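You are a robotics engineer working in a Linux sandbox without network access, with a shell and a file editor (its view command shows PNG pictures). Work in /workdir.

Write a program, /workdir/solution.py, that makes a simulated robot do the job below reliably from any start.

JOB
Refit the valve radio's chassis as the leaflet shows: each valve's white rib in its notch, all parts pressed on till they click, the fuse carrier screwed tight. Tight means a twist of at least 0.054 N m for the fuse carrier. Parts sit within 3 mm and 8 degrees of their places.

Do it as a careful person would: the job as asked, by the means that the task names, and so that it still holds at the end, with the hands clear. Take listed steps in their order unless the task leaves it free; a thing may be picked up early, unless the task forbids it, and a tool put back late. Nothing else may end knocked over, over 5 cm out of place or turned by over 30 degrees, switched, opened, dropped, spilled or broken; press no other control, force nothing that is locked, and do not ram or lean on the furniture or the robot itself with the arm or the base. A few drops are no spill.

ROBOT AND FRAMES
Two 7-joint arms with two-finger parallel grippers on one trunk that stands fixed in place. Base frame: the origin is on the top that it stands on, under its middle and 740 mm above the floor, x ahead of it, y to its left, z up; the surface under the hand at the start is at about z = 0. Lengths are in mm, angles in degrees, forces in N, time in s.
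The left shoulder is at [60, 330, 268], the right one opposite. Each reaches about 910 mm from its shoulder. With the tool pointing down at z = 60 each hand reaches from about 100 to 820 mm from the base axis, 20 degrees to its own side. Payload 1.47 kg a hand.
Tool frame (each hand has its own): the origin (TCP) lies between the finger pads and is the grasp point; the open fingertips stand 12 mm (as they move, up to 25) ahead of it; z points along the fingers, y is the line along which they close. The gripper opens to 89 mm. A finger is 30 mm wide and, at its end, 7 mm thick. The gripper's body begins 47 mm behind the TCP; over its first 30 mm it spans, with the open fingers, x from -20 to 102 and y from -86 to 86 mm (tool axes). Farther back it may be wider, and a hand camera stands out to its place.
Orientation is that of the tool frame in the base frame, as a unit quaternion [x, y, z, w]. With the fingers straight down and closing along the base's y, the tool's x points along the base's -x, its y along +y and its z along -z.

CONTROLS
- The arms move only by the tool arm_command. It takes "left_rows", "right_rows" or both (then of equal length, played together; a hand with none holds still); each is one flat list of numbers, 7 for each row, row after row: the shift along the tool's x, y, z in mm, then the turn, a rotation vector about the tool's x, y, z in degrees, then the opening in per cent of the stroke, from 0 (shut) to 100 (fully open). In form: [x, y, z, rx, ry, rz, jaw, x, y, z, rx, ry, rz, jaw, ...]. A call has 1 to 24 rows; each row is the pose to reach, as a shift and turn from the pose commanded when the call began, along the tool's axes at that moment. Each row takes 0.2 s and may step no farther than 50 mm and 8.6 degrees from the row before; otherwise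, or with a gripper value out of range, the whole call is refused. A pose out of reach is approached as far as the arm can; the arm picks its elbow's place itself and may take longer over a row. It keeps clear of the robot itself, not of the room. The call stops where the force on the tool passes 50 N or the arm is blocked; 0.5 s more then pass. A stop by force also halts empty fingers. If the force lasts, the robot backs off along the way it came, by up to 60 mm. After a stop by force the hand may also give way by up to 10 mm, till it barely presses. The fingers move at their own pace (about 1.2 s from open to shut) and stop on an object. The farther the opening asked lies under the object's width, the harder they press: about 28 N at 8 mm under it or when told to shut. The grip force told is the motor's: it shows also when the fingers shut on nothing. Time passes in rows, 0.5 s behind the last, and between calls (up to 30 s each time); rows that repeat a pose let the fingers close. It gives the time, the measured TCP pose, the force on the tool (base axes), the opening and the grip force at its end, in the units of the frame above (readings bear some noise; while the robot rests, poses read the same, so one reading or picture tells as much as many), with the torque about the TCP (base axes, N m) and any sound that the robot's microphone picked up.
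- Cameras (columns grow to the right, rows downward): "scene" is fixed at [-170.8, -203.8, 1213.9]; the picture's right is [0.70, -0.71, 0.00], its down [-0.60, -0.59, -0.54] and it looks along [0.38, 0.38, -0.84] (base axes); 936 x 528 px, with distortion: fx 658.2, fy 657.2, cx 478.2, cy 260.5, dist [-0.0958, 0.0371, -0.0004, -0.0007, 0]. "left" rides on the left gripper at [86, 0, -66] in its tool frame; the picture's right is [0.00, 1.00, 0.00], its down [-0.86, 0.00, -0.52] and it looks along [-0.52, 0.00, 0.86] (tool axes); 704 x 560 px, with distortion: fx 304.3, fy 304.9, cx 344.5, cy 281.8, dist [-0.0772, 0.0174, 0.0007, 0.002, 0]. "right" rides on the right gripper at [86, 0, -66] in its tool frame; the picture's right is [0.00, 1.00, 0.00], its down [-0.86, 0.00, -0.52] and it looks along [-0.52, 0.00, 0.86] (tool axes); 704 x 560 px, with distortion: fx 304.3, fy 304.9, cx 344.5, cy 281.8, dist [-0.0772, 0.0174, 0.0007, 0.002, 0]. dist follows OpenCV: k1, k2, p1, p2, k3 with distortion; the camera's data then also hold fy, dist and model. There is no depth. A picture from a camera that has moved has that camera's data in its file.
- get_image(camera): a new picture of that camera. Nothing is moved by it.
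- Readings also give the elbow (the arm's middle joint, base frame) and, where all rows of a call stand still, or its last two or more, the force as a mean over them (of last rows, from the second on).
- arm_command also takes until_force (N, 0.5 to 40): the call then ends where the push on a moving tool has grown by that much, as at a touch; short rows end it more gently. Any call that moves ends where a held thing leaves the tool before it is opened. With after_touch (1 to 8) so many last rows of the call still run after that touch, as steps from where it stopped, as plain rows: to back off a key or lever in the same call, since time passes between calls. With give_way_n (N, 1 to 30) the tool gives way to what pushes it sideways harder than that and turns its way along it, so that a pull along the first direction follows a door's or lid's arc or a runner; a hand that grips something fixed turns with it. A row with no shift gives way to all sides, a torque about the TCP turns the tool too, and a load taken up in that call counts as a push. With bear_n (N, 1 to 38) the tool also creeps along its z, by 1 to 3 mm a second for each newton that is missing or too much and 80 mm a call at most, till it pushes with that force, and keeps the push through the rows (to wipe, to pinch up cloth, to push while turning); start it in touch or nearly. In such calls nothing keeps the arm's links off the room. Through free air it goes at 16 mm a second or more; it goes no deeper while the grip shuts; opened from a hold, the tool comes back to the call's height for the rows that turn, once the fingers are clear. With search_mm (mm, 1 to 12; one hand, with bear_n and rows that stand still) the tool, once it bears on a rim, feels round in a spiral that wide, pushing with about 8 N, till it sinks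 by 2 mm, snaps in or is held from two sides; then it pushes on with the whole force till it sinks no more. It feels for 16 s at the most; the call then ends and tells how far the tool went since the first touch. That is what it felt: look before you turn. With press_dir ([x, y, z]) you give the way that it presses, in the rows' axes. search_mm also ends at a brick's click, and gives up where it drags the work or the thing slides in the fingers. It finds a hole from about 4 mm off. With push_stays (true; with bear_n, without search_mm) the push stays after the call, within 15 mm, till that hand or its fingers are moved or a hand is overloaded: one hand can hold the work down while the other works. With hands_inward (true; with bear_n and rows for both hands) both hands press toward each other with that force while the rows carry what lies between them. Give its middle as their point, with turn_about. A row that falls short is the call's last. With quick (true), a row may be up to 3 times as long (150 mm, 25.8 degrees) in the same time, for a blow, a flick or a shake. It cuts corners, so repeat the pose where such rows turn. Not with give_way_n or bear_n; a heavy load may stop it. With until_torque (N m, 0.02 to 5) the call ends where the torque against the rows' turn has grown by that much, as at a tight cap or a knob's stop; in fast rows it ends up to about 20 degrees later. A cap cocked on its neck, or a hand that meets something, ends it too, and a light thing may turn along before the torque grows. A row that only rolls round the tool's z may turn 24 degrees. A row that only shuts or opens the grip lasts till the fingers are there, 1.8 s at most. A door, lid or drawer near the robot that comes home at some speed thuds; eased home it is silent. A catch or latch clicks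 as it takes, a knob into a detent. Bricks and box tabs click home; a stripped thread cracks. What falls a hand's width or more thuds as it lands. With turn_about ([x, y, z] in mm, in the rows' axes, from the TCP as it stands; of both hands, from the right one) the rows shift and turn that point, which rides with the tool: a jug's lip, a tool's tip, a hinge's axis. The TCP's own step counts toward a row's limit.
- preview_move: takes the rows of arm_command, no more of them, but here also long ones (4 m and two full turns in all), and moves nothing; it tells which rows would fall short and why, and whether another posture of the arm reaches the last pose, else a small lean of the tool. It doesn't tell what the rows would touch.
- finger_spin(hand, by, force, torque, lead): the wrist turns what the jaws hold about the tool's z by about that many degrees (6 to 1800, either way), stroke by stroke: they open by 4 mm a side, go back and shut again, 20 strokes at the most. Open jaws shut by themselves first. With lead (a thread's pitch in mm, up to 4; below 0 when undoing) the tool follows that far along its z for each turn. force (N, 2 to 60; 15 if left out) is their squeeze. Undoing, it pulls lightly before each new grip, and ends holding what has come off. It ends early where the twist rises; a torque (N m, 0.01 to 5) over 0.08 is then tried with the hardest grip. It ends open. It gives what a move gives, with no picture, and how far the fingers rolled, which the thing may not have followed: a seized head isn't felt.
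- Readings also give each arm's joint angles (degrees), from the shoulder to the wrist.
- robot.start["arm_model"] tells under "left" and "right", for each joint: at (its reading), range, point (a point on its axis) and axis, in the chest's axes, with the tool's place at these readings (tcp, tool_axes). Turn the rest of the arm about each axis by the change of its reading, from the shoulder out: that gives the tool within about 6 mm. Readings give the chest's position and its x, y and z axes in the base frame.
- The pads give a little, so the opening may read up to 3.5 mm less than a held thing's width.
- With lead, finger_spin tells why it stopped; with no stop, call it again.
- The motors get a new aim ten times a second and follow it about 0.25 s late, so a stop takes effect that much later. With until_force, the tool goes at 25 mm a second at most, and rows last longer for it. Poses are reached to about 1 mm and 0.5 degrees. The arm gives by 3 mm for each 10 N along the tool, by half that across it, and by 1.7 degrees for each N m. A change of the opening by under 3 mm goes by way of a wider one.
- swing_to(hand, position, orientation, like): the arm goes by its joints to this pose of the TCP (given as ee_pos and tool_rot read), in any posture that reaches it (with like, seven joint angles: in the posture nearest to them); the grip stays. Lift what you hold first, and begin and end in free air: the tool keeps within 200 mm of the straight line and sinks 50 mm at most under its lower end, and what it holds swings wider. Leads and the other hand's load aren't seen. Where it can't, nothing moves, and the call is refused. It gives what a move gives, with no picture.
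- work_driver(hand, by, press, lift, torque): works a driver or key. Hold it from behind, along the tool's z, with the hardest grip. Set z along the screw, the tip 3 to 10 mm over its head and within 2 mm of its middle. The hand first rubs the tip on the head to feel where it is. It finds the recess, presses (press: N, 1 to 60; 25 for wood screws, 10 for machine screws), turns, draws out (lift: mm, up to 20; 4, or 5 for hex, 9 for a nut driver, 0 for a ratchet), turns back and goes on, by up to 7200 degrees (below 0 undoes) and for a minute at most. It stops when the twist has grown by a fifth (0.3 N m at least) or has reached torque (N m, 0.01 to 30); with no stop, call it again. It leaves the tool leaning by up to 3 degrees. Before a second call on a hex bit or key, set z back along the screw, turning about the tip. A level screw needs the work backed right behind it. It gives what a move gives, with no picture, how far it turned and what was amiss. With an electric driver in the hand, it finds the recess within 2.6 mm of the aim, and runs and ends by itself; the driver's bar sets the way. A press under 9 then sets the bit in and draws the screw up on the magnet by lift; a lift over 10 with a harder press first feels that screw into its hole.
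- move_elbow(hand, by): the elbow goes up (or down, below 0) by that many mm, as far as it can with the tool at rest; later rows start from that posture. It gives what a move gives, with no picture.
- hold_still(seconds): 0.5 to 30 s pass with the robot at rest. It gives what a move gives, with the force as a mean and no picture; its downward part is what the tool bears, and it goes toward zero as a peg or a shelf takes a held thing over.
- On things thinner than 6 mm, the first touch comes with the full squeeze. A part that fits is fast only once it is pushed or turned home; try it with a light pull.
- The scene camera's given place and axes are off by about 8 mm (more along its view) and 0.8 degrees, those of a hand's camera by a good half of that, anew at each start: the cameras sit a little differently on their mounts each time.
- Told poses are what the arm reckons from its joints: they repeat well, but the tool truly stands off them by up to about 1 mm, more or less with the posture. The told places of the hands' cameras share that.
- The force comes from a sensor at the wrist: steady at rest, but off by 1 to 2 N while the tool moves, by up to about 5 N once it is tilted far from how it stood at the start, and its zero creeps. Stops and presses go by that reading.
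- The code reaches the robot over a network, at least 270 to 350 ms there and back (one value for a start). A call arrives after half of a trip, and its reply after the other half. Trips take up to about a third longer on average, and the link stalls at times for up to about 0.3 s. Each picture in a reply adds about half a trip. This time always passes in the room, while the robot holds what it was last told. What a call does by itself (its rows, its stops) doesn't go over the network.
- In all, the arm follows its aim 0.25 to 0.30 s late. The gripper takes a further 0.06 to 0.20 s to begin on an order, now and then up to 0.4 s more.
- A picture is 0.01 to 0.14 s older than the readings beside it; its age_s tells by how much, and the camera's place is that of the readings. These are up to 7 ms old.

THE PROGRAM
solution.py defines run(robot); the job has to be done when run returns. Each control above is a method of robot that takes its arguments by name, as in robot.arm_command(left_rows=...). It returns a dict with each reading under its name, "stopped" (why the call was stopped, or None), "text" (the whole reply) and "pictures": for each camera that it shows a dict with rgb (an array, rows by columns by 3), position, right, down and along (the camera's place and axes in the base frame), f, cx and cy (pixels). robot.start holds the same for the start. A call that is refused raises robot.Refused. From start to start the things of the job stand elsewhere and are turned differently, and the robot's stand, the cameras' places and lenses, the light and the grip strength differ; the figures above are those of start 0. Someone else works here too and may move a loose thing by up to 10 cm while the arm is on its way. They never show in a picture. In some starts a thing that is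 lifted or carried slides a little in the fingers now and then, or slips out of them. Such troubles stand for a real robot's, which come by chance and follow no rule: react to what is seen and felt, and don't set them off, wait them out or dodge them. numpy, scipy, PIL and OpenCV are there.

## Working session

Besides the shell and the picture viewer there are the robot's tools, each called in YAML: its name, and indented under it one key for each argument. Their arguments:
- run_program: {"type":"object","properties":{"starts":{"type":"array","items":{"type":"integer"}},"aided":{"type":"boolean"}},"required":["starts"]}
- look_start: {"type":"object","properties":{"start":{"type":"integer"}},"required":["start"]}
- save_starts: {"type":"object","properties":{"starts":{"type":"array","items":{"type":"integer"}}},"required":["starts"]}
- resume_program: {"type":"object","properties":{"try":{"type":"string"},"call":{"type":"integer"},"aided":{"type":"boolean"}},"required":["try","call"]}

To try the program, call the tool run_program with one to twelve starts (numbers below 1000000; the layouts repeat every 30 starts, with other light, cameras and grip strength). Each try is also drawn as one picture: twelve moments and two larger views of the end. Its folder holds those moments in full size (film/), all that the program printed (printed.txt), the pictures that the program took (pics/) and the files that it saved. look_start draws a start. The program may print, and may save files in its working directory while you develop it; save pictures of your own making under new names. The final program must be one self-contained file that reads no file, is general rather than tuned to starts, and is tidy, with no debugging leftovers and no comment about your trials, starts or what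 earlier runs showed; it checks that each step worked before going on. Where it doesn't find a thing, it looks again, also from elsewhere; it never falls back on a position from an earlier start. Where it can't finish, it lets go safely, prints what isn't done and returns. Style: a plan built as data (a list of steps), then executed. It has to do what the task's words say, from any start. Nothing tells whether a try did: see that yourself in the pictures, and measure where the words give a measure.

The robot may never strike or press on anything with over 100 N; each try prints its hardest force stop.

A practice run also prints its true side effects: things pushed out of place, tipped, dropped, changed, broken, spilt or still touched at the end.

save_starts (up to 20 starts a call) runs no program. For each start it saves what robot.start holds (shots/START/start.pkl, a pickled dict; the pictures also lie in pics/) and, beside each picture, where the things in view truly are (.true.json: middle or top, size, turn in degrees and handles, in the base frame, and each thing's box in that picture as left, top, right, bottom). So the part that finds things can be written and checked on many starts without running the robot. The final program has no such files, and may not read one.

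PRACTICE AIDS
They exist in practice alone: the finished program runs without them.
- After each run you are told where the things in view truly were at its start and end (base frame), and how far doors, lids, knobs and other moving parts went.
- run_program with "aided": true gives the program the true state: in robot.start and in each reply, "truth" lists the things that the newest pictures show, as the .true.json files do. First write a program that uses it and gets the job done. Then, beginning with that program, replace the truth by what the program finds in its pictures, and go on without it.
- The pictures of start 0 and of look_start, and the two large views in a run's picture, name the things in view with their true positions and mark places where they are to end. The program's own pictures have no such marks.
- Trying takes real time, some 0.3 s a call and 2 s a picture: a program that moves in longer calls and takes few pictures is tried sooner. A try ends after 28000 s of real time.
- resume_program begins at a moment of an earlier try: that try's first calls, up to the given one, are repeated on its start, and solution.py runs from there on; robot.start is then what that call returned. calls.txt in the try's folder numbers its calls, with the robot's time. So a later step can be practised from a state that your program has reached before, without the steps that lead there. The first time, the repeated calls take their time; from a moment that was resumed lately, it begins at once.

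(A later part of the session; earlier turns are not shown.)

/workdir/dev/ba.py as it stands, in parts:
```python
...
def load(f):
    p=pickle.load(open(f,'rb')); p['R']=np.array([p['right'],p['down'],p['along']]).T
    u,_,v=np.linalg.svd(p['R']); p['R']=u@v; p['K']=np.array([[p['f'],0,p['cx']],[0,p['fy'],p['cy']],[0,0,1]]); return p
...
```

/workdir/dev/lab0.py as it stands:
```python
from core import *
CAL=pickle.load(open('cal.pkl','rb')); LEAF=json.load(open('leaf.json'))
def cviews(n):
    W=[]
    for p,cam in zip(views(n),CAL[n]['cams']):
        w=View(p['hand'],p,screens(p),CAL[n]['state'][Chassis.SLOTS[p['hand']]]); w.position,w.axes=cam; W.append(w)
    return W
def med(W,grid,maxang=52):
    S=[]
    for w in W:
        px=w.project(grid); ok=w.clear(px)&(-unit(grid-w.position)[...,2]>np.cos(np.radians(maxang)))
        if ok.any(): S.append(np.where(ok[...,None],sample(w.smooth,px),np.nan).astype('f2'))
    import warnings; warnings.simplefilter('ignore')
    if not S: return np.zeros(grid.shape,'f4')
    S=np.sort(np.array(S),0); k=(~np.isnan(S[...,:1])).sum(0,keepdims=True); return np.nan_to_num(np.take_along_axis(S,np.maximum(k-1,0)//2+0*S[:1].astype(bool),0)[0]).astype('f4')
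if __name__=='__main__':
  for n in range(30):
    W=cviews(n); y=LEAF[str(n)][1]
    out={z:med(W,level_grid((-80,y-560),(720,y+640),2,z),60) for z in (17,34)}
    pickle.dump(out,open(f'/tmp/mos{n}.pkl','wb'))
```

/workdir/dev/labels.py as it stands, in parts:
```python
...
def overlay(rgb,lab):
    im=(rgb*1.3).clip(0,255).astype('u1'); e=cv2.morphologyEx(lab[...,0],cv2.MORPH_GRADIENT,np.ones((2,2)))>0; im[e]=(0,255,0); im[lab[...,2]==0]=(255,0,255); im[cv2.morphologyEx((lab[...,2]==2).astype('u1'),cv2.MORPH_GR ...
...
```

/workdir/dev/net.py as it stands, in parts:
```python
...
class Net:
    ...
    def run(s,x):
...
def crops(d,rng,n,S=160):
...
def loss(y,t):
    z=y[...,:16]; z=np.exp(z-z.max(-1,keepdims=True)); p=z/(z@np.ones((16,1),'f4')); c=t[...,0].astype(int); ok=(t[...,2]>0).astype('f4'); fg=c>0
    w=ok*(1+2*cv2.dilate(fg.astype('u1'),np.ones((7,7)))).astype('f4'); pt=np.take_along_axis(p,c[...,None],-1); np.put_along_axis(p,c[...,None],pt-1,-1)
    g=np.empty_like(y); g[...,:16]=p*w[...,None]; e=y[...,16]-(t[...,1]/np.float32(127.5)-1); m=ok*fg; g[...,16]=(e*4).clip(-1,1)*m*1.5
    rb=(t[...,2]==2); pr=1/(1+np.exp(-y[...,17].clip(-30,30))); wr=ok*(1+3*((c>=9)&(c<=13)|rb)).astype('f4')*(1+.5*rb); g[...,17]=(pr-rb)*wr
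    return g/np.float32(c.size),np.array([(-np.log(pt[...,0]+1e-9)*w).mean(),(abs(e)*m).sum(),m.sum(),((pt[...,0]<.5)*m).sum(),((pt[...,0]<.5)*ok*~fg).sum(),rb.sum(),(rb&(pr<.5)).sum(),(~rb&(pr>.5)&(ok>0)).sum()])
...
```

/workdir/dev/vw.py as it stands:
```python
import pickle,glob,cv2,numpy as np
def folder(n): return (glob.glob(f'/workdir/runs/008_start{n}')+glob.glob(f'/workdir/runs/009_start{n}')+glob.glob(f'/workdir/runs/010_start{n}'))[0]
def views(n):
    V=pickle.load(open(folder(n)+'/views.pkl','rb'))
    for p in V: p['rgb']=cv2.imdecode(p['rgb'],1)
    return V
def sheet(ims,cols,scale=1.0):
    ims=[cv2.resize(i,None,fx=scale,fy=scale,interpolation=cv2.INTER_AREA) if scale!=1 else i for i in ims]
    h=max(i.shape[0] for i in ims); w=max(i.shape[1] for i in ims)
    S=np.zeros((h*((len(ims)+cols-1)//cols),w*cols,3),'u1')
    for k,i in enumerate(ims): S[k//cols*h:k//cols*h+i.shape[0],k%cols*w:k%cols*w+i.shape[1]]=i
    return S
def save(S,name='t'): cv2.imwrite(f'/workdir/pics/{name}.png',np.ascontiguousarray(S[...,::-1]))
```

```bash
cd /workdir; cat /tmp/train3.log; cat dev/harness.py; cat dev/rec.py; cat dev/build.sh; cat dev/x_data.py; cat dev/mock1.py
```

```text
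3066 82550
30 5 loss 0.1856 h 0.154 miss 0.490 fp 0.160 rib miss 1.000 fp 0.073
250 38 loss 0.6785 h 0.163 miss 0.440 fp 0.327 rib miss 1.000 fp 0.000
500 74 loss 0.7320 h 0.164 miss 0.430 fp 0.294 rib miss 1.000 fp 0.000


# ================================================================ DEV HARNESS
import os, pickle, time
np.set_printoptions(precision=1, suppress=True, linewidth=200, floatmode='fixed')
LOG = open('log.txt', 'w'); REC = open('rec.pkl', 'wb')
def log(*a): print(*a, file=LOG, flush=True)
class Spy:
    def __init__(s, r): s.r = r; s.start = r.start; s.Refused = r.Refused; s.n = 0; s.truth = r.start.get('truth'); s.t = 0
    def __getattr__(s, name):
        def f(**kw):
            try: o = getattr(s.r, name)(**kw)
            except s.r.Refused as e: log('   REFUSED', name, str(e)[:150]); s.n += REFUSALS_COUNT; raise
            s.n += 1
            if name == 'get_image': s.truth = o.get('truth'); s.pic = {k: v for k, v in o['pictures'][kw['camera']].items() if k != 'rgb'}; return o
            h = kw.get('hand') or ('left' if 'left_rows' in kw else 'right'); s.t = o['time']
            ex = [l[:400 if name == 'finger_spin' else 110].replace('tool went since the first touch', 'went') for l in o['text'].split('\n') if l and not re.match(r'(time|left_|right_|chest|head pan|(left|right) joints allow|stopped in|truth)', l)]
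            rows = kw.get(h + '_rows')
            log('  ', s.n, name[:5], h[0], o['time'], {k: v for k, v in kw.items() if not k.endswith('rows') and k not in ('position', 'orientation', 'like', 'hand', 'press_dir')} or '', np.array(o[h + '_ee_pos']), 'F', np.array(o[h + '_wrist_force']), 'M', *o[h + '_moment'], 'o', o[h + '_opening'], o[h + '_finger_force'], re.sub(r'.*hand\): ', '', o['stopped'] or '').replace('the force on the tool changed by as much as was asked', 'TOUCH')[:150 if name == 'finger_spin' else 40], *ex)
            return o
        return f
REFUSALS_COUNT = 1; MOVES = []
def truths(spy):
    T = spy.truth; T = (T['things'] if isinstance(T, dict) else T) or []
    return T
def true_near(spy, kind, middle):
    c = [t for t in truths(spy) if kind.name.endswith(t['name'].replace(' wave', ''))]
    return min(c, key=lambda t: length(np.array(t['centre']) - middle)) if c else None
def describe(spy, thing, frame=np.eye(3)):
    t = true_near(spy, thing.kind, thing.middle)
    if t is None: return 'no truth'
    y = '' if not thing.kind.symmetry else 'yaw %.1f' % wrap(t['yaw'] - 90 * (thing.kind.symmetry == 1) - bearing(thing.axes[:, 0]), 360 / thing.kind.symmetry)
    return '%s %s tilt %s' % ((np.array(t['centre']) - thing.middle) @ frame, y, t.get('tilt'))
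def instrument(F):
    spy, b = F.robot, F.bench; look = b.look; F.target = None
    def look2(hand, *a, **k):
        t0 = time.process_time(); s = look(hand, *a, **k); A = F.arms; extra = ''; R = A.pose(hand)[1]; R = turn(2, bearing(R[:, 1]) - 90)
        if F.grip: extra = 'held true-est(tool) ' + describe(spy, F.held(), R)
        elif F.target is not None: extra = 'target true-est ' + describe(spy, F.target, R) + ' doubt %.1f trust %.1f%s' % (F.target.doubt, F.target.trust, '' if F.target.seen == b.looks else ' UNSEEN')
        log('  ', spy.n, 'look', hand[0], 'chassis %d/%d' % (s.chassis_found, s.chassis_due), s.as_told(b.chassis.place((0, 0, 45))) - b.chassis.place((0, 0, 45)) if s.chassis_found else '', extra, 'cpu %.1f' % (time.process_time() - t0))
        pickle.dump(dict(call=spy.n, hand=hand, pic=spy.pic, truth=truths(spy), joints={h: A.joints(h) for h in HANDS}, opening={h: A.opening(h) for h in HANDS}, tcp=A.pose(hand), eye=s.true_eye, told_eye=(s.view.position, s.view.axes), found=s.chassis_found, state=b.chassis.state.copy(), leaflet=b.leaflet,
                         fitted=[(KINDS.index(st.kind), st.seat) for st in b.fitted], held=F.grip and (KINDS.index(F.kind), F.held().foot, F.held().axes), loose=[(KINDS.index(t.kind), t.foot, t.axes, t.trust, t.doubt, t.seen == b.looks) for t in b.loose], phase=F.phase), REC); REC.flush()
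        return s
    b.look = look2; F.phase = 'survey'; mv = F.arms.move
    def move(hand, position=None, axes=None, **k):
        r = mv(hand, position, axes, **k)
        if position is not None and not r: MOVES.append((spy.n, hand, F.phase, F.arms.aim[hand], F.arms.pose(hand), F.arms.joints(hand), k))
        return r
    F.arms.move = move
    def wrapm(name, before):
        m = getattr(F, name)
        def g(*a, **k):
            F.phase = name; before(*a, **k)
            try: return m(*a, **k)
            except Trouble as e: log('TROUBLE', e); raise
            finally: F.target = None; F.phase = 'other'
        setattr(F, name, g)
    def bp(thing, hand, grip, stop): F.target = thing; log('== pick', thing.kind.name, hand, thing.foot, 'pitch %.0f' % np.degrees(np.arccos(min(1, -grip.axes[2, 2]))), 'cost %.0f' % stop.cost, 'standing' if thing.standing else 'LYING')
    def bf(step): F.target = b.seated(step); log('== fit', step.kind.name, F.target.foot, 'tcp z %.1f' % F.grip.tool(F.target)[0][2])
    wrapm('pick', bp); wrapm('fit', bf); wrapm('set_down', lambda *a: log('== set down'))
    sv = F.scout.survey
    def survey():
        sv(); log('SURVEY', spy.t, 'chassis', b.chassis.state[12:], 'leaflet', np.array(b.leaflet), 'edges', b.edges, b.edge_found, 'stock', ''.join(str(len(b.stock(k))) for k in KINDS), 'cpu %.0f' % time.process_time())
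    F.scout.survey = survey
_init, _run = Fitter.__init__, run
def _init2(self, robot): _init(self, robot); instrument(self)
Fitter.__init__ = _init2
def run(robot):
    spy = Spy(robot)
    try: _run(spy)
    finally: print('time', spy.t, 'cpu %.0f' % time.process_time()); log('END', spy.t); pickle.dump(MOVES, open('moves.pkl', 'wb'))
from labels import *
def records(run):
    f=open(f'/workdir/runs/{run}/rec.pkl','rb'); R=[]
    while True:
        try: R.append(pickle.load(f))
        except (EOFError,pickle.UnpicklingError): break
    files=sorted(glob.glob(f'/workdir/runs/{run}/pics/*.png'),key=lambda x:int(os.path.basename(x).split('_')[0])); idx={}
    for x in files:
        if not os.path.exists(x[:-4]+'.json'): continue
        j=json.load(open(x[:-4]+'.json')); idx.setdefault(os.path.basename(x).split('_')[1][:-4],[]).append((np.array(j['position']),int(os.path.basename(x).split('_')[0]),x))
    for r in R:
        c=[(abs(k-r['call']),x) for p,k,x in idx[r['hand']] if length(p-r['pic']['position'])<.3]; r['file']=min(c)[1] if c else None
    return [r for r in R if r['file']]
def rview(r,true=False):
    p=dict(r['pic']); p['rgb']=cv2.imread(r['file'])[...,::-1].copy(); w=View(r['hand'],p,screens(r),r['state'][Chassis.SLOTS[r['hand']]]); w.position,w.axes=r['eye'] if true else r['told_eye']; return w
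PAL=np.array([(0,0,0),(150,90,40),(200,0,255),(255,255,0),(0,255,0),(255,255,255),(255,150,150),(255,128,0),(0,255,255),(0,80,255),(200,160,0),(255,0,0),(170,170,200),(255,0,160),(0,160,130),(120,200,80)],'u1')
def shown(w,layers,crop=(slice(170,470),slice(200,500))):
    ch,h=segment(layers,w.rgb); L=cv2.resize(ch.argmax(-1).astype('u1'),None,fx=2,fy=2,interpolation=0); a=(w.rgb*1.4).clip(0,255).astype('u1'); b=a//2; b[L>0]=PAL[L[L>0]]; return [a[crop],b[crop]]
if __name__=='__main__':
    layers=unpack_network(); R=records(sys.argv[1]); ims=[]
    for c in map(int,sys.argv[2:]):
        r=[r for r in R if r['call']==c][0]; ims+=shown(rview(r),layers)
    save(sheet(ims,6))
#!/bin/bash
# build.sh [dev extra.py]
cd /workdir; cat src/[a-y]_*.py > solution.py
if [ "$1" = dev ]; then cat dev/harness.py $2 >> solution.py; fi
python3 -m py_compile solution.py && wc -c solution.py

# ---- data gathering: the close looks do not change the stock; ribs and places from the truth
_absorb = Bench.absorb
def absorb(self, sighting):
    spy = self.arms.robot
    if sighting.view.position[2] > 185: _absorb(self, sighting)
    for thing in self.loose:
        t = true_near(spy, thing.kind, thing.middle); near = t is not None and length(np.array(t['centre']) - thing.middle) < 8
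        if sighting.view.position[2] <= 185 and (near or thing.kind is KNOB): thing.seen = self.looks
        if near and thing.standing and t['tilt'] < 5:
            thing.seen = self.looks; thing.trust = max(thing.trust, 2)
            if thing.kind.symmetry == 1:
                thing.stripes = np.array([np.exp(-(wrap(np.arange(0, 360, 2) - t['yaw'] + 90) / 6) ** 2), np.ones(180)]); thing.axes = turn(2, t['yaw'] - 90)
Bench.absorb = absorb
"""kinematic mock with true things: feasibility of the plan on all layouts"""
from labels import *
class Mock:
    class Refused(Exception): pass
    def __init__(s,n):
        s.start=pickle.load(open(f'/workdir/shots/{n}/start.pkl','rb')); s.q={h:np.array(s.start[h+'_joint angles']) for h in HANDS}; s.t=0; s.ns=0; s.op={h:88.8 for h in HANDS}; s.job=None
    def rep(s,text=''):
        r={'text':text,'stopped':None,'time':s.t}
        for h in HANDS:
            p,R=tool_pose(h,s.q[h]); r.update({h+'_ee_pos':p,h+'_tool_rot':Rotation.from_matrix(R).as_quat(),h+'_joint angles':s.q[h],h+'_opening':s.op[h],h+'_wrist_force':[0,0,0],h+'_moment':[0,0,0]})
        return r
    def swing_to(s,hand,position,orientation,like): s.t+=swing_time(s.q[hand],np.array(like)); s.q[hand]=np.array(like); s.ns+=1; return s.rep()
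    def finger_spin(s,**k): s.t+=8; return s.rep('twist')
    def arm_command(s,**k):
        h='left' if 'left_rows' in k else 'right'; rows=np.reshape(k[h+'_rows'],(-1,7)); s.t+=.85+.2*len(rows); p,R=tool_pose(h,s.q[h])
        if length(rows[-1,:3])>1e-6:
            q=glide(h,s.q[h],R@rows[-1,:3])[-1]
            if np.isnan(q).any(): print('   glide fails',p.round(),(R@rows[-1,:3]).round())
            else: s.q[h]=q
        o=rows[-1,6]*.888
        if abs(s.op[h]-o-12)>.01: s.op[h]=o+12 if abs(s.op[h]-o-22)<.01 and s.job.way_up is not None and length(rows[-1,:3])<1e-6 and len(rows)==1 else o
        return s.rep('heard: snap')
def fake(job,n):
    b=job.bench; b.chassis.state=CAL[n]['state'].copy(); r=ROOM[str(n)]; b.leaflet=r['leaf']; b.edges=np.array([r['back'],r['edge']]); b.edge_found=True; b.covered[:]=1
    b.loose=[Thing(k,f,A,1,3) for k,f,A in static_things(n)]
    class S:
        chassis_found=100
        as_told=staticmethod(lambda p:p)
    def look(hand,held=None):
        b.looks+=1; job.robot.t+=.6
        for t in b.loose: t.seen=b.looks
        return S
    b.look=look; job.scout.find_rib=lambda t:True
if __name__=='__main__':
  for n in map(int,sys.argv[1:]):
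    t=time.time(); m=Mock(n); job=m.job=Fitter(m); fake(job,n); log=[]; pick=job.pick; sd=job.set_down
    def p2(th,h,g,st): log.append(h[0]+('%d'%round(np.degrees(np.arccos(-g.axes[2,2].clip(-1,1)))) if g.axes[2,2]>-.99 else '')); return pick(th,h,g,st)
    def s2(near): log.append('<'+job.kind.name.split()[-2]+'>'); return sd(near)
    job.pick=p2; job.set_down=s2
    ok=[job.carry_out(s) for s in PLAN]
    print(n,sum(ok),'cpu %.0f sim %.0f swings %d'%(time.time()-t,m.t,m.ns),' '.join(log),flush=True)
```

```bash
cd /workdir; ls runs | tr '\n' ' '; grep -n "no clear\|out of the way" runs/012_start94/printed.txt | head -5; grep -n "no clear\|out of the way" runs/012_start97/printed.txt | head -5; tail -n 40 runs/012_start97/log.txt | cut -c1-220
```

```text
002_start1 004_start8 005_start8 006_start1 006_start15 006_start8 006_start9 007_start2 007_start3 007_start38 007_start68 007_start7 007_start8 008_start0 008_start1 008_start10 008_start11 008_start2 008_start3 008_start4 008_start5 008_start6 008_start7 008_start8 008_start9 009_start12 009_start13 009_start14 009_start15 009_start16 009_start17 009_start18 009_start19 009_start20 009_start21 009_start22 009_start23 010_start24 010_start25 010_start26 010_start27 010_start28 010_start29 011_start25 011_start8 012_start100 012_start101 012_start102 012_start90 012_start91 012_start92 012_start93 012_start94 012_start95 012_start96 012_start97 012_start99 1:brown knob: the left arm finds no clear way
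2:brown knob: the left arm finds no clear way
3:brown knob: the left arm finds no clear way
4:brown knob: the left arm finds no clear way
5:brown knob: the left arm finds no clear way
1:brown knob: the right arm finds no clear way
2:brown knob: the right arm finds no clear way
3:brown knob: the right arm finds no clear way
4:brown knob: the right arm finds no clear way
5:brown knob: the right arm finds no clear way
   58 look r chassis 0/13  target true-est [-1.2 -0.7  0.0]  tilt 0 doubt 0.6 trust 4.0 cpu 0.2
   59 arm_c r 166.8 {'until_force': 4} [ 317.5 -131.4   64.2] F [ 0.0 -0.4  0.3] M 0.1 0.03 0.07 o 48.8 0.1 
   60 arm_c r 168.5  [ 317.5 -131.2   64.5] F [-0.2 -0.3  0.9] M 0.07 0.02 0.07 o 39.1 28.4 
   61 look r chassis 0/14  held true-est(tool) [-0.4 -0.1 -0.3]  tilt 0 cpu 0.2
   62 arm_c r 171.4  [ 316.9 -131.2  196.4] F [ 0.0 -0.4 -0.3] M 0.08 0.0 0.08 o 39.1 27.4 
== fit screening can [302.0 115.2  45.0] tcp z 109.2
   63 swing r 175.0  [305.6 121.8 205.2] F [-0.1 -0.2 -0.4] M 0.01 0.02 0.0 o 39.1 28.1 
   64 look r chassis 101/140 [ 0.5 -0.7  0.7] held true-est(tool) [-0.6  0.6  0.0]  tilt 0 cpu 0.4
   65 arm_c r 177.2  [305.8 119.4 192.2] F [-0.1 -0.3 -0.3] M 0.04 0.01 -0.01 o 39.1 27.4 
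   66 look r chassis 91/138 [ 0.6 -0.6  0.5] held true-est(tool) [-0.8  0.2 -1.0]  tilt 0 cpu 0.4
   67 arm_c r 179.4  [306.6 120.8 191.8] F [-0.3 -0.3 -0.6] M 0.01 -0.01 0.01 o 39.1 28.0 
   68 arm_c r 184.4 {'until_force': 4} [306.0 121.2 119.1] F [-0.1 -0.2 -0.1] M 0.03 0.02 -0.01 o 39.1 27.9 TOUCH; the commanded pose now lies on th
   69 arm_c r 188.1 {'bear_n': 8, 'search_mm': 3} [304.6 120.2 109.6] F [0.1 0.8 0.5] M 0.06 0.01 -0.01 o 39.1 27.7 it sank and bears again, or is held from the right went: [-2.0, -1.5, -9.5] heard: snap
   70 arm_c r 189.4  [304.6 120.1 109.5] F [-0.1 -0.1 -0.1] M 0.03 0.02 0.0 o 49.2 0.0 
   71 arm_c r 191.4  [304.9 120.2 205.3] F [-0.3 -0.3 -0.5] M 0.01 0.01 0.0 o 49.2 0.0 
   72 look r chassis 127/173 [ 0.6 -0.4  0.5] target true-est [ 0.2  0.2 -0.0]  tilt 0 doubt 0.0 trust 0.0 UNSEEN cpu 0.4
== pick screening can right [  48.5 -157.5    0.0] pitch 15 cost 16 standing
   73 swing r 195.6  [  50.3 -154.8  195.2] F [-0.2  0.1  0.2] M 0.01 -0.02 0.02 o 49.2 0.0 
   74 arm_c r 197.2  [  50.6 -154.4  195.4] F [-0.2  0.1  0.0] M -0.01 -0.02 0.02 o 49.2 0.1 
   75 look r chassis 0/0  target true-est [-0.4 -1.7  0.0]  tilt 0 doubt 0.7 trust 4.0 cpu 0.4
   76 arm_c r 200.6  [  51.2 -157.3   98.7] F [-0.1  0.1  0.0] M -0.02 0.0 0.01 o 49.2 0.0 
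   77 look r chassis 0/0  target true-est [-0.4 -1.7  0.0]  tilt 0 doubt 0.7 trust 4.0 cpu 0.2
   78 arm_c r 203.8 {'until_force': 4} [  50.9 -157.8   63.0] F [-0.2  0.1  0.2] M 0.01 -0.02 0.0 o 49.2 0.1 
   79 arm_c r 205.3  [  50.8 -157.5   63.2] F [-0.3  0.6  0.8] M -0.01 -0.02 0.02 o 38.9 28.1 
   80 look r chassis 0/0  held true-est(tool) [-0.5 -0.9 -0.2]  tilt 0 cpu 0.2
   81 arm_c r 208.3  [  50.7 -157.6  195.5] F [-0.2  0.3 -0.4] M -0.03 -0.01 0.01 o 38.9 27.8 
== fit screening can [302.2  -4.8  45.1] tcp z 108.1
   82 swing r 211.3  [304.7  -5.3 204.6] F [-0.2  0.2 -0.2] M -0.04 -0.01 -0.02 o 38.9 27.9 
   83 look r chassis 160/201 [ 0.3 -0.7 -0.0] held true-est(tool) [-0.2  0.8  0.4]  tilt 0 cpu 0.9
   84 arm_c r 214.7  [306.4  -4.9 189.7] F [-0.4  0.3 -0.2] M -0.05 -0.05 -0.01 o 38.9 28.1 
   85 look r chassis 148/179 [ 0.1 -0.4  0.0] held true-est(tool) [-0.6  0.0  0.3]  tilt 1 cpu 0.7
   86 arm_c r 217.2  [305.2  -5.4 190.6] F [-0.2  0.3 -0.3] M -0.06 -0.02 -0.01 o 38.9 28.2 
   87 arm_c r 222.7 {'until_force': 4} [304.6  -4.8 108.3] F [ 0.0  1.7 -2.7] M 0.03 -0.08 0.02 o 38.9 27.7 TOUCH; the commanded pose now lies on th heard: snap
   88 arm_c r 224.2  [304.7  -4.9 108.9] F [-0.1  0.4 -0.1] M -0.07 -0.01 -0.01 o 48.3 0.1 
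   89 arm_c r 226.1  [304.2  -5.8 204.7] F [-0.1  0.2  0.0] M -0.04 -0.01 -0.01 o 48.3 0.1 
   90 look r chassis 155/205 [-0.0 -0.3 -0.1] target true-est [ 0.2  0.2 -0.1]  tilt 0 doubt 0.0 trust 0.0 UNSEEN cpu 0.6
   91 swing l 229.2  [320.2 590.1 391.4] F [ 0.1  0.0 -0.1] M 0.0 0.01 -0.01 o 88.8 0.1 
   92 swing r 231.2  [ 476.0 -232.0  305.8] F [-0.2  0.3 -0.1] M -0.05 -0.02 0.0 o 48.3 0.1 
   93 swing r 234.2  [ 155.0 -685.1  391.9] F [0.4 0.1 0.1] M -0.02 0.06 0.0 o 48.3 0.0 
END 234.2
```

```bash
cd /workdir; cat /tmp/train3.log; cat dev/labels.py; cat dev/lab3.py
```

```text
3066 82550
30 5 loss 0.1856 h 0.154 miss 0.490 fp 0.160 rib miss 1.000 fp 0.073
250 38 loss 0.6785 h 0.163 miss 0.440 fp 0.327 rib miss 1.000 fp 0.000
500 74 loss 0.7320 h 0.164 miss 0.430 fp 0.294 rib miss 1.000 fp 0.000
from lab0 import *
import os
ROOM=json.load(open('/workdir/dev/room.json')); PARTS=json.load(open('/workdir/dev/parts.json'))
def kind_of(name):
    name=name.replace(' wave','')
    return [k for k in KINDS if k.name.endswith(name)][0]
def truth_pose(t):
    k=kind_of(t['name']); c=np.array(t['centre'],float)
    A=turn(2,t['yaw']-(90 if k.symmetry==1 else 0))
    return k,c-A[:,2]*k.height/2,A
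def box_hit(eye,P,c,yaw,lo,hi):
    R=turn(2,yaw) if np.isscalar(yaw) else yaw; o=(eye-c)@R; d=(P-eye)@R; d[abs(d)<1e-9]=1e-9; a=(np.array(lo)-o)/d; b=(np.array(hi)-o)/d
    tn=np.minimum(a,b).max(-1); tf=np.maximum(a,b).min(-1); return (tn<tf)&(tn<1-1.5/length(d))&(tf>0)
RIB=((11.5,-2,0),(15.2,2,17))
def render(w,things,chs,leaf,balls,tool,stubs=(),weights=None):
    """things: (kind,foot,axes,hide_below). labels: class, height, ignore"""
    H,Wd=w.rgb.shape[:2]; cls=np.zeros((H,Wd),'u1'); hgt=np.zeros((H,Wd),'u1'); ign=np.zeros((H,Wd),'u1'); zb=np.full((H,Wd),1e9,'f4'); cen=[]; rib=np.zeros((H,Wd),bool); inst=np.full((H,Wd),-1)
    for ti,(k,foot,A,*rest) in enumerate(things):
        R=k.rings(32)@A.T+foot; loc=(R.reshape(-1,3)-w.position)@w.axes
        if (loc[:,2]<.35*length(loc)).any(): continue
        px=w.project(R); lo=np.maximum(px.min((0,1)).astype(int)-10,0); hi=np.minimum(px.max((0,1)).astype(int)+11,(Wd,H))
        if (hi<=lo).any(): continue
        m=np.zeros(((hi-lo)[::-1]*4),'u1'); q=((px-lo+.5)*4-.5)*16
        for a,b in zip(q,q[1:]): cv2.fillConvexPoly(m,cv2.convexHull(np.r_[a,b].round().astype('i4')),255,8,4)
        m=cv2.resize(m,None,fx=.25,fy=.25,interpolation=cv2.INTER_AREA)>150; mr=np.zeros_like(m)
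        if k.symmetry==1:
            q=((w.project(np.array(list(itertools.product(*zip(*RIB))))@A.T+foot)-lo+.5)*4-.5)*16; mr=np.zeros(((hi-lo)[::-1]*4),'u1'); cv2.fillConvexPoly(mr,cv2.convexHull(q.round().astype('i4')),255,8,4); mr=cv2.resize(mr,None,fx=.25,fy=.25,interpolation=cv2.INTER_AREA)>130
        r,c=np.nonzero(m|mr); body,onrib=m[r,c],mr[r,c]
        if not len(r): continue
        r+=lo[1]; c+=lo[0]; d=w.rays(np.c_[c,r]); mid=foot+A[:,2]*k.height/2; rad=np.hypot(k.height/2,np.hypot(k.radius,k.breadth))+1
        ts=(length(mid-w.position)+np.arange(-rad,rad,1.)).astype('f4'); X=((w.position-foot)@A).astype('f4')+(d@A).astype('f4')[:,None]*ts[:,None]
        pz,pr=np.array(k.profile).T; rr=np.interp(X[...,2],pz,pr)
        out=np.maximum(abs(X[...,0])-rr,abs(X[...,1])-k.breadth) if k.breadth else np.hypot(X[...,0],X[...,1])-rr
        out=np.maximum(out,abs(X[...,2]-k.height/2)-k.height/2); i=(out<=np.maximum(out.min(1,keepdims=True),0)).argmax(1); t=ts[i]; z=X[np.arange(len(i)),i,2]; P=w.position+d*t[:,None]
        if onrib.any(): onrib&=~body|box_hit(w.position,P+d*1.5,foot,A,*RIB)
        occ=box_hit(w.position,P,chs[:3],chs[3],(-174.5,-107,0),(174.5,107,44.5))|box_hit(w.position,P,chs[:3],chs[3],(89,51,0),(167,101,81))|box_hit(w.position,P,np.zeros(3),0,(-110,-30,88),(70,30,105))
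        if rest and rest[0]: occ|=rest[0](P,z)
        L=turn(2,leaf[2]); o=(w.position-[leaf[0],leaf[1],0])@L; e=(P-w.position)@L; nrm=np.array([267,0,-152.]); s=-(o@nrm)/(e@nrm); Q=o+e*s[:,None]; occ|=(s>0)&(s<1)&(abs(Q[:,1])<210)&(Q[:,2]>0)&(Q[:,2]<267)
        may=box_hit(w.position,P,np.array([leaf[0],leaf[1],0]),leaf[2],(100,-200,0),(200,200,170))
        for c0,rr0,top in stubs:
            if length((c0-foot)[:2])>6 and length((c0-foot)[:2])<250:
                occ|=box_hit(w.position,P,c0,0,(-.72*rr0,-.72*rr0,0),(.72*rr0,.72*rr0,top-2)); may|=box_hit(w.position,P,c0,0,(-rr0,-rr0,0),(rr0,rr0,top))
        B=balls[:,:3]-w.position; al=d@B.T; ds=np.sqrt(np.maximum((B*B).sum(1)-al**2,0)); front=(al>balls[:,3])&(al<t[:,None]); big=balls[:,3]>16
        occ|=(front&(ds<balls[:,3]-np.where(big,12,.5))).any(1); may|=(front&(ds<balls[:,3]+np.where(big,6,2))).any(1)
        if tool:
            tp,tA,op=tool; tip=fingertip(op)
            for sg in (1,-1):
                F=tA*[1,sg,1]; occ|=box_hit(w.position,P,tp,F,(-14.3,op/2+.5,tip-50),(14.3,op/2+7,tip-.7)); may|=box_hit(w.position,P,tp,F,(-15.7,op/2+.5,tip-50),(15.7,op/2+14,tip+.7))
        if not tool or length(mid-tool[0])>45: may|=w.robot_depth[r,c]<np.minimum(t,135)
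        ok=~occ&(t<zb[r,c]); rib[r[ok],c[ok]]=onrib[ok]; ok&=body; r,c=r[ok],c[ok]; inst[r,c]=ti; zb[r,c]=t[ok]; cls[r,c]=KINDS.index(k)+1; hgt[r,c]=(z[ok]/k.height).clip(0,1)*255; ign[r,c]=may[ok]|(length(mid-w.position)>3*w.focal[0])
        if (~ign[r,c].astype(bool)).sum()>30: cen.append((c.mean(),r.mean(),KINDS.index(k),weights[ti] if weights else 1))
    render.inst=inst; return np.dstack([cls,hgt,np.where(ign>0,0,1+rib).astype('u1')]),cen
MASTB=np.array([(0,0,25,48)]+[(-5-.23*(z-105),0,z,17.1) for z in range(60,800,14)],float)
def label_balls(p):
    B=screens(p); own=length(B[:,:3]-p['tcp'][0])<70
    return B[~(own&(B[:,3]<5))]
def pack(w,lab,cen,n): return dict(jpg=cv2.imencode('.jpg',w.rgb[...,::-1],[1,96,cv2.IMWRITE_JPEG_SAMPLING_FACTOR,cv2.IMWRITE_JPEG_SAMPLING_FACTOR_444])[1],lab=cv2.imencode('.png',lab)[1],cen=cen,n=n)
def overlay(rgb,lab):
    im=(rgb*1.3).clip(0,255).astype('u1'); e=cv2.morphologyEx(lab[...,0],cv2.MORPH_GRADIENT,np.ones((2,2)))>0; im[e]=(0,255,0); im[lab[...,2]==0]=(255,0,255); im[cv2.morphologyEx((lab[...,2]==2).astype('u1'),cv2.MORPH_GRADIENT,np.ones((2,2)))>0]=(255,0,0); return im
def static_things(n):
    T=[]
    for t in PARTS[str(n)]:
        if t['tilt']: k=kind_of(t['name']); A=turn(2,t['yaw']-90)@turn(1,90); T.append((k,np.array(t['centre'])-A[:,2]*k.height/2,A))
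        else: T.append(truth_pose(t))
    return T
from lab2 import *
XY=np.eye(3)[:2]
SUNK={CAPACITOR:11.5,FUSE:10.5,LINK:7.5,**{k:9.5 for k in (BLUE,GOLD,RED,SILVER,BLACK)}}
def shift(w,T,fixed,off,R=2.5):
    """line the loose things up with the picture"""
    got=[]
    for u in T:
        if u[3] not in('loose','other'): continue
        u[1]=u[1]+off*(u[0] not in (KNOB,BLOCK) or u[3]=='other'); th=Thing(*u[:3])
        if 304/length(th.middle-w.position)>.95 and w.sees(th.middle[None])[0][0] and u[0] is not BLOCK:
            a=align(w,th,fixed,XY,R)
            if a and a[2]>.1 and abs(a[0]).max()<R-.1: u[1]=u[1]+np.r_[a[0],0]; got.append(a[0])
    return got
def survey_data(n):
    D=[]; C=Chassis(); C.state=CAL[n]['state']; fixed=MAST+[prism(C.place((0,0,0)),PLATE_HALF,C.yaw,45)]; W=list(zip(cviews(n),views(n))); got=[]
    for w,p in W: got+=shift(w,[[*u,'loose'] for u in static_things(n) if u[0] not in (KNOB,BLOCK)],fixed,np.zeros(3),4)
    off=np.r_[np.median(got,0),0] if len(got)>5 else np.zeros(3)
    for w,p in W:
        T=[[*u,'loose'] for u in static_things(n)]; shift(w,T,fixed,off)
        lab,cen=render(w,[u[:3] for u in T],CAL[n]['state'][12:],ROOM[str(n)]['leaf'],np.r_[label_balls(p),MASTB],(*p['tcp'],p['opening'][p['hand']]),[(C.place((*m,0)),r,t) for m,r,t in STUBS]); D.append(pack(w,lab,cen,n))
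    print(n,off,len(got),flush=True); pickle.dump(D,open(f'/workdir/data/s{n}.pkl','wb'))
def run_data(run,show=None):
    n=int(run.split('start')[1]); R=records(run); got={h:[] for h in HANDS}; D=[]; ims=[]
    for r in R:
        if r['phase']=='pick' and not r['held'] and r['eye'][0][2]<240:
            T,C,odd=scene(r,n); u=min(T,key=lambda u:length(u[1]-r['tcp'][0]))
            if u[0] is not KNOB: got[r['hand']]+=shift(rview(r),[u],MAST,np.zeros(3),5)
    offs={h:np.r_[np.median(got[h],0),0] if len(got[h])>3 else np.zeros(3) for h in HANDS}; last=None; prev=None
    for r in R:
        T,C,odd=scene(r,n); w=rview(r,r['found']>0); fixed=MAST+[prism(C.place((0,0,0)),PLATE_HALF,C.yaw,45)]; op=r['opening'][r['hand']]
        if odd: continue
        (p0,A0),(p1,A1)=r['told_eye'],(w.position,w.axes); Rm=A1@A0.T; fix=lambda p:p1+Rm@(p-p0); tp,tA=fix(r['tcp'][0]),Rm@r['tcp'][1]
        shift(w,T,fixed,offs[r['hand']]); balls=label_balls(r); own=length(balls[:,:3]-r['tcp'][0])<200; balls[own,:3]=p1+(balls[own,:3]-p0)@Rm.T
        covered=[u[1] for u in T if u[3]=='fitted']; stubs=[(C.place((*m,0)),rr,t) for m,rr,t in STUBS]; stubs=[s for s in stubs if not any(length((s[0]-f)[:2])<4 for f in covered)]
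        def draw():
            th=[(*u[:3],(lambda P,z,s=SUNK[u[0]]:z<s) if u[3]=='fitted' and u[0] in SUNK else None) for u in T]
            wt=[6 if u[3]=='held' or length((u[1]-tp)[:2])<30 else .5 if u[3]=='fitted' else 1 for u in T]
            return render(w,th,r['state'][12:],r['leaflet'],np.r_[balls,MASTB],(tp,tA,op),stubs,wt)
        for i,u in enumerate(T):
            if u[3]=='held':
                if any(u[0] is k for k in (KNOB,*COILS)) and length(u[1]-r['held'][1])<1e-6: pass
                else: u[1]=u[1]+offs[r['hand']]
                f=fix(u[1]); f=f-tA[:,1]*((f-tp)@tA[:,1]); u[1]=f; lab,_=draw(); inst=render.inst.copy(); grown=cv2.dilate(((inst==i)&(lab[...,2]>0)).astype('u1'),np.ones((3,3)))
                def mask(P,N):
                    px=w.project(P); c,rw=px.round().clip(0,w.size-1).astype(int).T; y=abs((P-tp)@tA[:,1]); z=(P-tp)@tA[:,2]
                    return (grown[rw,c]>0)&((y<op/2-1.5)|(z>fingertip(op)+3))
                B=turn(2,bearing(tA[:,1])-90).T[:2]*np.array([[1],[.4]]); a=align(w,Thing(*u[:3]),fixed,B,3,mask)
                if a and a[2]>.07 and abs(a[0]).max()<2.9: u[1]=u[1]+a[0]@B
        lab,cen=draw(); d=pack(w,lab,cen,n); near=[length((u[1]-tp)[:2])<30 for u in T]
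        d['w']=.6 if r['phase']=='survey' else 1.; d['up']=True; D.append(d)
        if show and r['call'] in show: ims.append(overlay(w.rgb,lab)[110:500,150:540])
    print(run,len(R),len(D),offs,flush=True)
    if show: return ims
    pickle.dump(D,open(f'/workdir/data/r{run}.pkl','wb'))
if __name__=='__main__':
    for a in sys.argv[1:]: survey_data(int(a)) if a.isdigit() else run_data(a)
```

```bash
cd /workdir/dev; cat /tmp/train3.log; cat > t20.py <<'E'
from net import *
import vw
P=pickle.load(open('w2.pkl','rb')); P['out']=np.concatenate([P['out'],np.zeros((1,16,1),'f4')],2); P['outb']=np.r_[P['outb'],np.float32(-5)]
N=Net(P); rng=np.random.default_rng(0)
for f in ('s3','s8','r012_start90','r011_start8'):
    D=pickle.load(open(f'../data/{f}.pkl','rb')); st=0
    for i in rng.choice(len(D),12):
        for x,t in crops(D[i],rng,4):
            y,_=N.run(x); st=st+loss(y,t)[1]
    print(f,'loss %.3f miss %.3f fp %.3f'%(st[0]/48,st[3]/st[2],st[4]/st[2]),st[5], D[0]['lab'].shape, D[0]['cen'][:2])
E
OMP_NUM_THREADS=1 python3 t20.py
```

```text
3066 82550
30 5 loss 0.1856 h 0.154 miss 0.490 fp 0.160 rib miss 1.000 fp 0.073
250 38 loss 0.6785 h 0.163 miss 0.440 fp 0.327 rib miss 1.000 fp 0.000
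500 74 loss 0.7320 h 0.164 miss 0.430 fp 0.294 rib miss 1.000 fp 0.000
s3 loss 0.083 miss 0.063 fp 0.046 272.0 (16157,) [(np.float64(690.8442367601247), np.float64(130.14953271028037), 10, 1), (np.float64(687.022026431718), np.float64(215.368281938326), 13, 1)]
s8 loss 0.092 miss 0.072 fp 0.080 106.0 (12104,) [(np.float64(282.4343949044586), np.float64(170.01910828025478), 10, 1), (np.float64(208.04865424430642), np.float64(172.32919254658384), 9, 1)]
r012_start90 loss 2.137 miss 0.655 fp 0.091 304.0 (17935,) [(np.float64(379.0991649269311), np.float64(480.9123173277662), 10, 1), (np.float64(319.8844169246646), np.float64(441.67595459236327), 9, 1)]
r011_start8 loss 2.640 miss 0.629 fp 0.056 553.0 (17541,) [(np.float64(457.3831168831169), np.float64(448.5281385281385), 13, 1), (np.float64(323.06259426847663), np.float64(452.0203619909502), 13, 1)]
```

```bash
cd /workdir/dev; ps aux | grep net.py | head -3; cat /tmp/train3.log; cat > t21.py <<'E'
from labels import *
D=pickle.load(open('../data/r012_start90.pkl','rb')); ims=[]
for i in (5,40,41,100,150,250):
    d=D[i]; ims.append(overlay(cv2.imdecode(d['jpg'],1)[...,::-1].copy(),cv2.imdecode(d['lab'],1)))
save(sheet(ims,3))
E
OMP_NUM_THREADS=1 python3 t21.py; cat vw.py; cat lab2.py
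```

```text
agent     5611  0.0  0.0   4320  2660 ?        S    13:39   0:00 grep net.py
3066 82550
30 5 loss 0.1856 h 0.154 miss 0.490 fp 0.160 rib miss 1.000 fp 0.073
250 38 loss 0.6785 h 0.163 miss 0.440 fp 0.327 rib miss 1.000 fp 0.000
500 74 loss 0.7320 h 0.164 miss 0.430 fp 0.294 rib miss 1.000 fp 0.000
750 117 loss 0.6591 h 0.160 miss 0.400 fp 0.296 rib miss 1.000 fp 0.003
import pickle,glob,cv2,numpy as np
def folder(n): return (glob.glob(f'/workdir/runs/008_start{n}')+glob.glob(f'/workdir/runs/009_start{n}')+glob.glob(f'/workdir/runs/010_start{n}'))[0]
def views(n):
    V=pickle.load(open(folder(n)+'/views.pkl','rb'))
    for p in V: p['rgb']=cv2.imdecode(p['rgb'],1)
    return V
def sheet(ims,cols,scale=1.0):
    ims=[cv2.resize(i,None,fx=scale,fy=scale,interpolation=cv2.INTER_AREA) if scale!=1 else i for i in ims]
    h=max(i.shape[0] for i in ims); w=max(i.shape[1] for i in ims)
    S=np.zeros((h*((len(ims)+cols-1)//cols),w*cols,3),'u1')
    for k,i in enumerate(ims): S[k//cols*h:k//cols*h+i.shape[0],k%cols*w:k%cols*w+i.shape[1]]=i
    return S
def save(S,name='t'): cv2.imwrite(f'/workdir/pics/{name}.png',np.ascontiguousarray(S[...,::-1]))
from rec import *
def tpose(t):
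    k=kind_of(t['name']); c=np.array(t['centre'],float)
    A=turn(2,t['yaw']-90*(k.symmetry==1)) if t['tilt']<45 else turn(2,t['yaw']-90)@turn(1,90)
    return k,c-A[:,2]*k.height/2,A
def scene(r,n):
    """things in a record: [kind, foot, axes, state]"""
    C=Chassis(); C.state=r['state']; T=[]; S=static_things(n%30); odd=False
    for t in r['truth']:
        if 'chassis' in t['name']: continue
        k,f,A=tpose(t); T.append([k,f,A,'loose' if f[2]<3 or t['tilt']>45 else 'other']); odd|=6<t['tilt']<84 or t['tilt']>96
    def add(k,f,A,st):
        if not any(u[0] is k and length(u[1]-f)<15 for u in T): T.append([k,f,A,st])
    late=[KNOB,*COILS,BLOCK]; full=len(r['truth'])>=16
    if r['phase']=='survey':
        for k,f,A in S:
            if k is BLOCK or full and k in late: add(k,f,A,'loose')
    else:
        for i,f,A,trust,doubt,seen in r['loose']:
            k=KINDS[i]; s=[u for u in S if u[0] is k and length(u[1]-f)<(5 if k is not BLOCK else 15)]
            if (k is BLOCK or full and k in late) and (s or trust>3.9 and k is KNOB): add(*(s[0] if s else (k,f,A)),'loose')
        if not any(u[0] is BLOCK for u in T): add(*[u for u in S if u[0] is BLOCK][0],'loose')
    for i,seat in r['fitted']:
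        k=KINDS[i]; f=C.place(seat); add(k,f,turn(2,C.yaw-90*(k.symmetry==1)),'')
        for u in T:
            if u[0] is k and length(u[1]-f)<3: u[1]=f; u[3]='fitted'
    if r['held']:
        i,f,A=r['held']; add(KINDS[i],f,A,'')
        for u in T:
            if u[0] is KINDS[i] and length(u[1]-f)<15: u[3]='held'
    return T,C,odd
def crop(w,p,half=70,z=3):
    c=w.project(p); M=np.array([[z,0,-z*(c[0]-half)+(z-1)/2],[0,z,-z*(c[1]-half)+(z-1)/2]]); return cv2.warpAffine((w.rgb*1.5).clip(0,255).astype('u1'),M,(2*half*z,)*2,flags=cv2.INTER_CUBIC),lambda P:(w.project(P)@M[:,:2].T+M[:,2])
class Geo(Sighting):
    def __init__(s,view,fixed): s.view,s.fixed=view,fixed
def align(w,th,fixed,basis,R=4.,mask=None):
    """shift along two directions that puts the outline on the picture's edges"""
    g=Geo(w,fixed); P,N=g.contour(th); ok=g.in_sight(P) if mask is None else mask(P,N)
    if ok.sum()<15: return None
    P,N=P[ok],N[ok]; px=w.project(P); J=np.stack([((w.project(P+e)-px)*N).sum(-1) for e in basis],-1); win=abs(J).sum(1).max()*R+2; st=np.arange(-win,win,.25)
    pr=tone(sample(w.smooth,px[:,None]+N[:,None]*st[:,None])); G=length(pr[:,6:]-pr[:,:-6]); G=G/(G+.25); st=st[3:-3]
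    d=np.stack(np.meshgrid(*[np.arange(-R,R+.01,.125)]*2),-1).reshape(-1,2); i=((d@J.T-st[0])*4).round().astype(int).clip(0,len(st)-1)
    S=G[np.arange(len(P)),i].mean(1); b=S.argmax(); return d[b],S[b],S[b]-np.median(S)
RUNS=sorted(os.path.basename(x) for x in glob.glob('/workdir/runs/01[12]_start*'))
```

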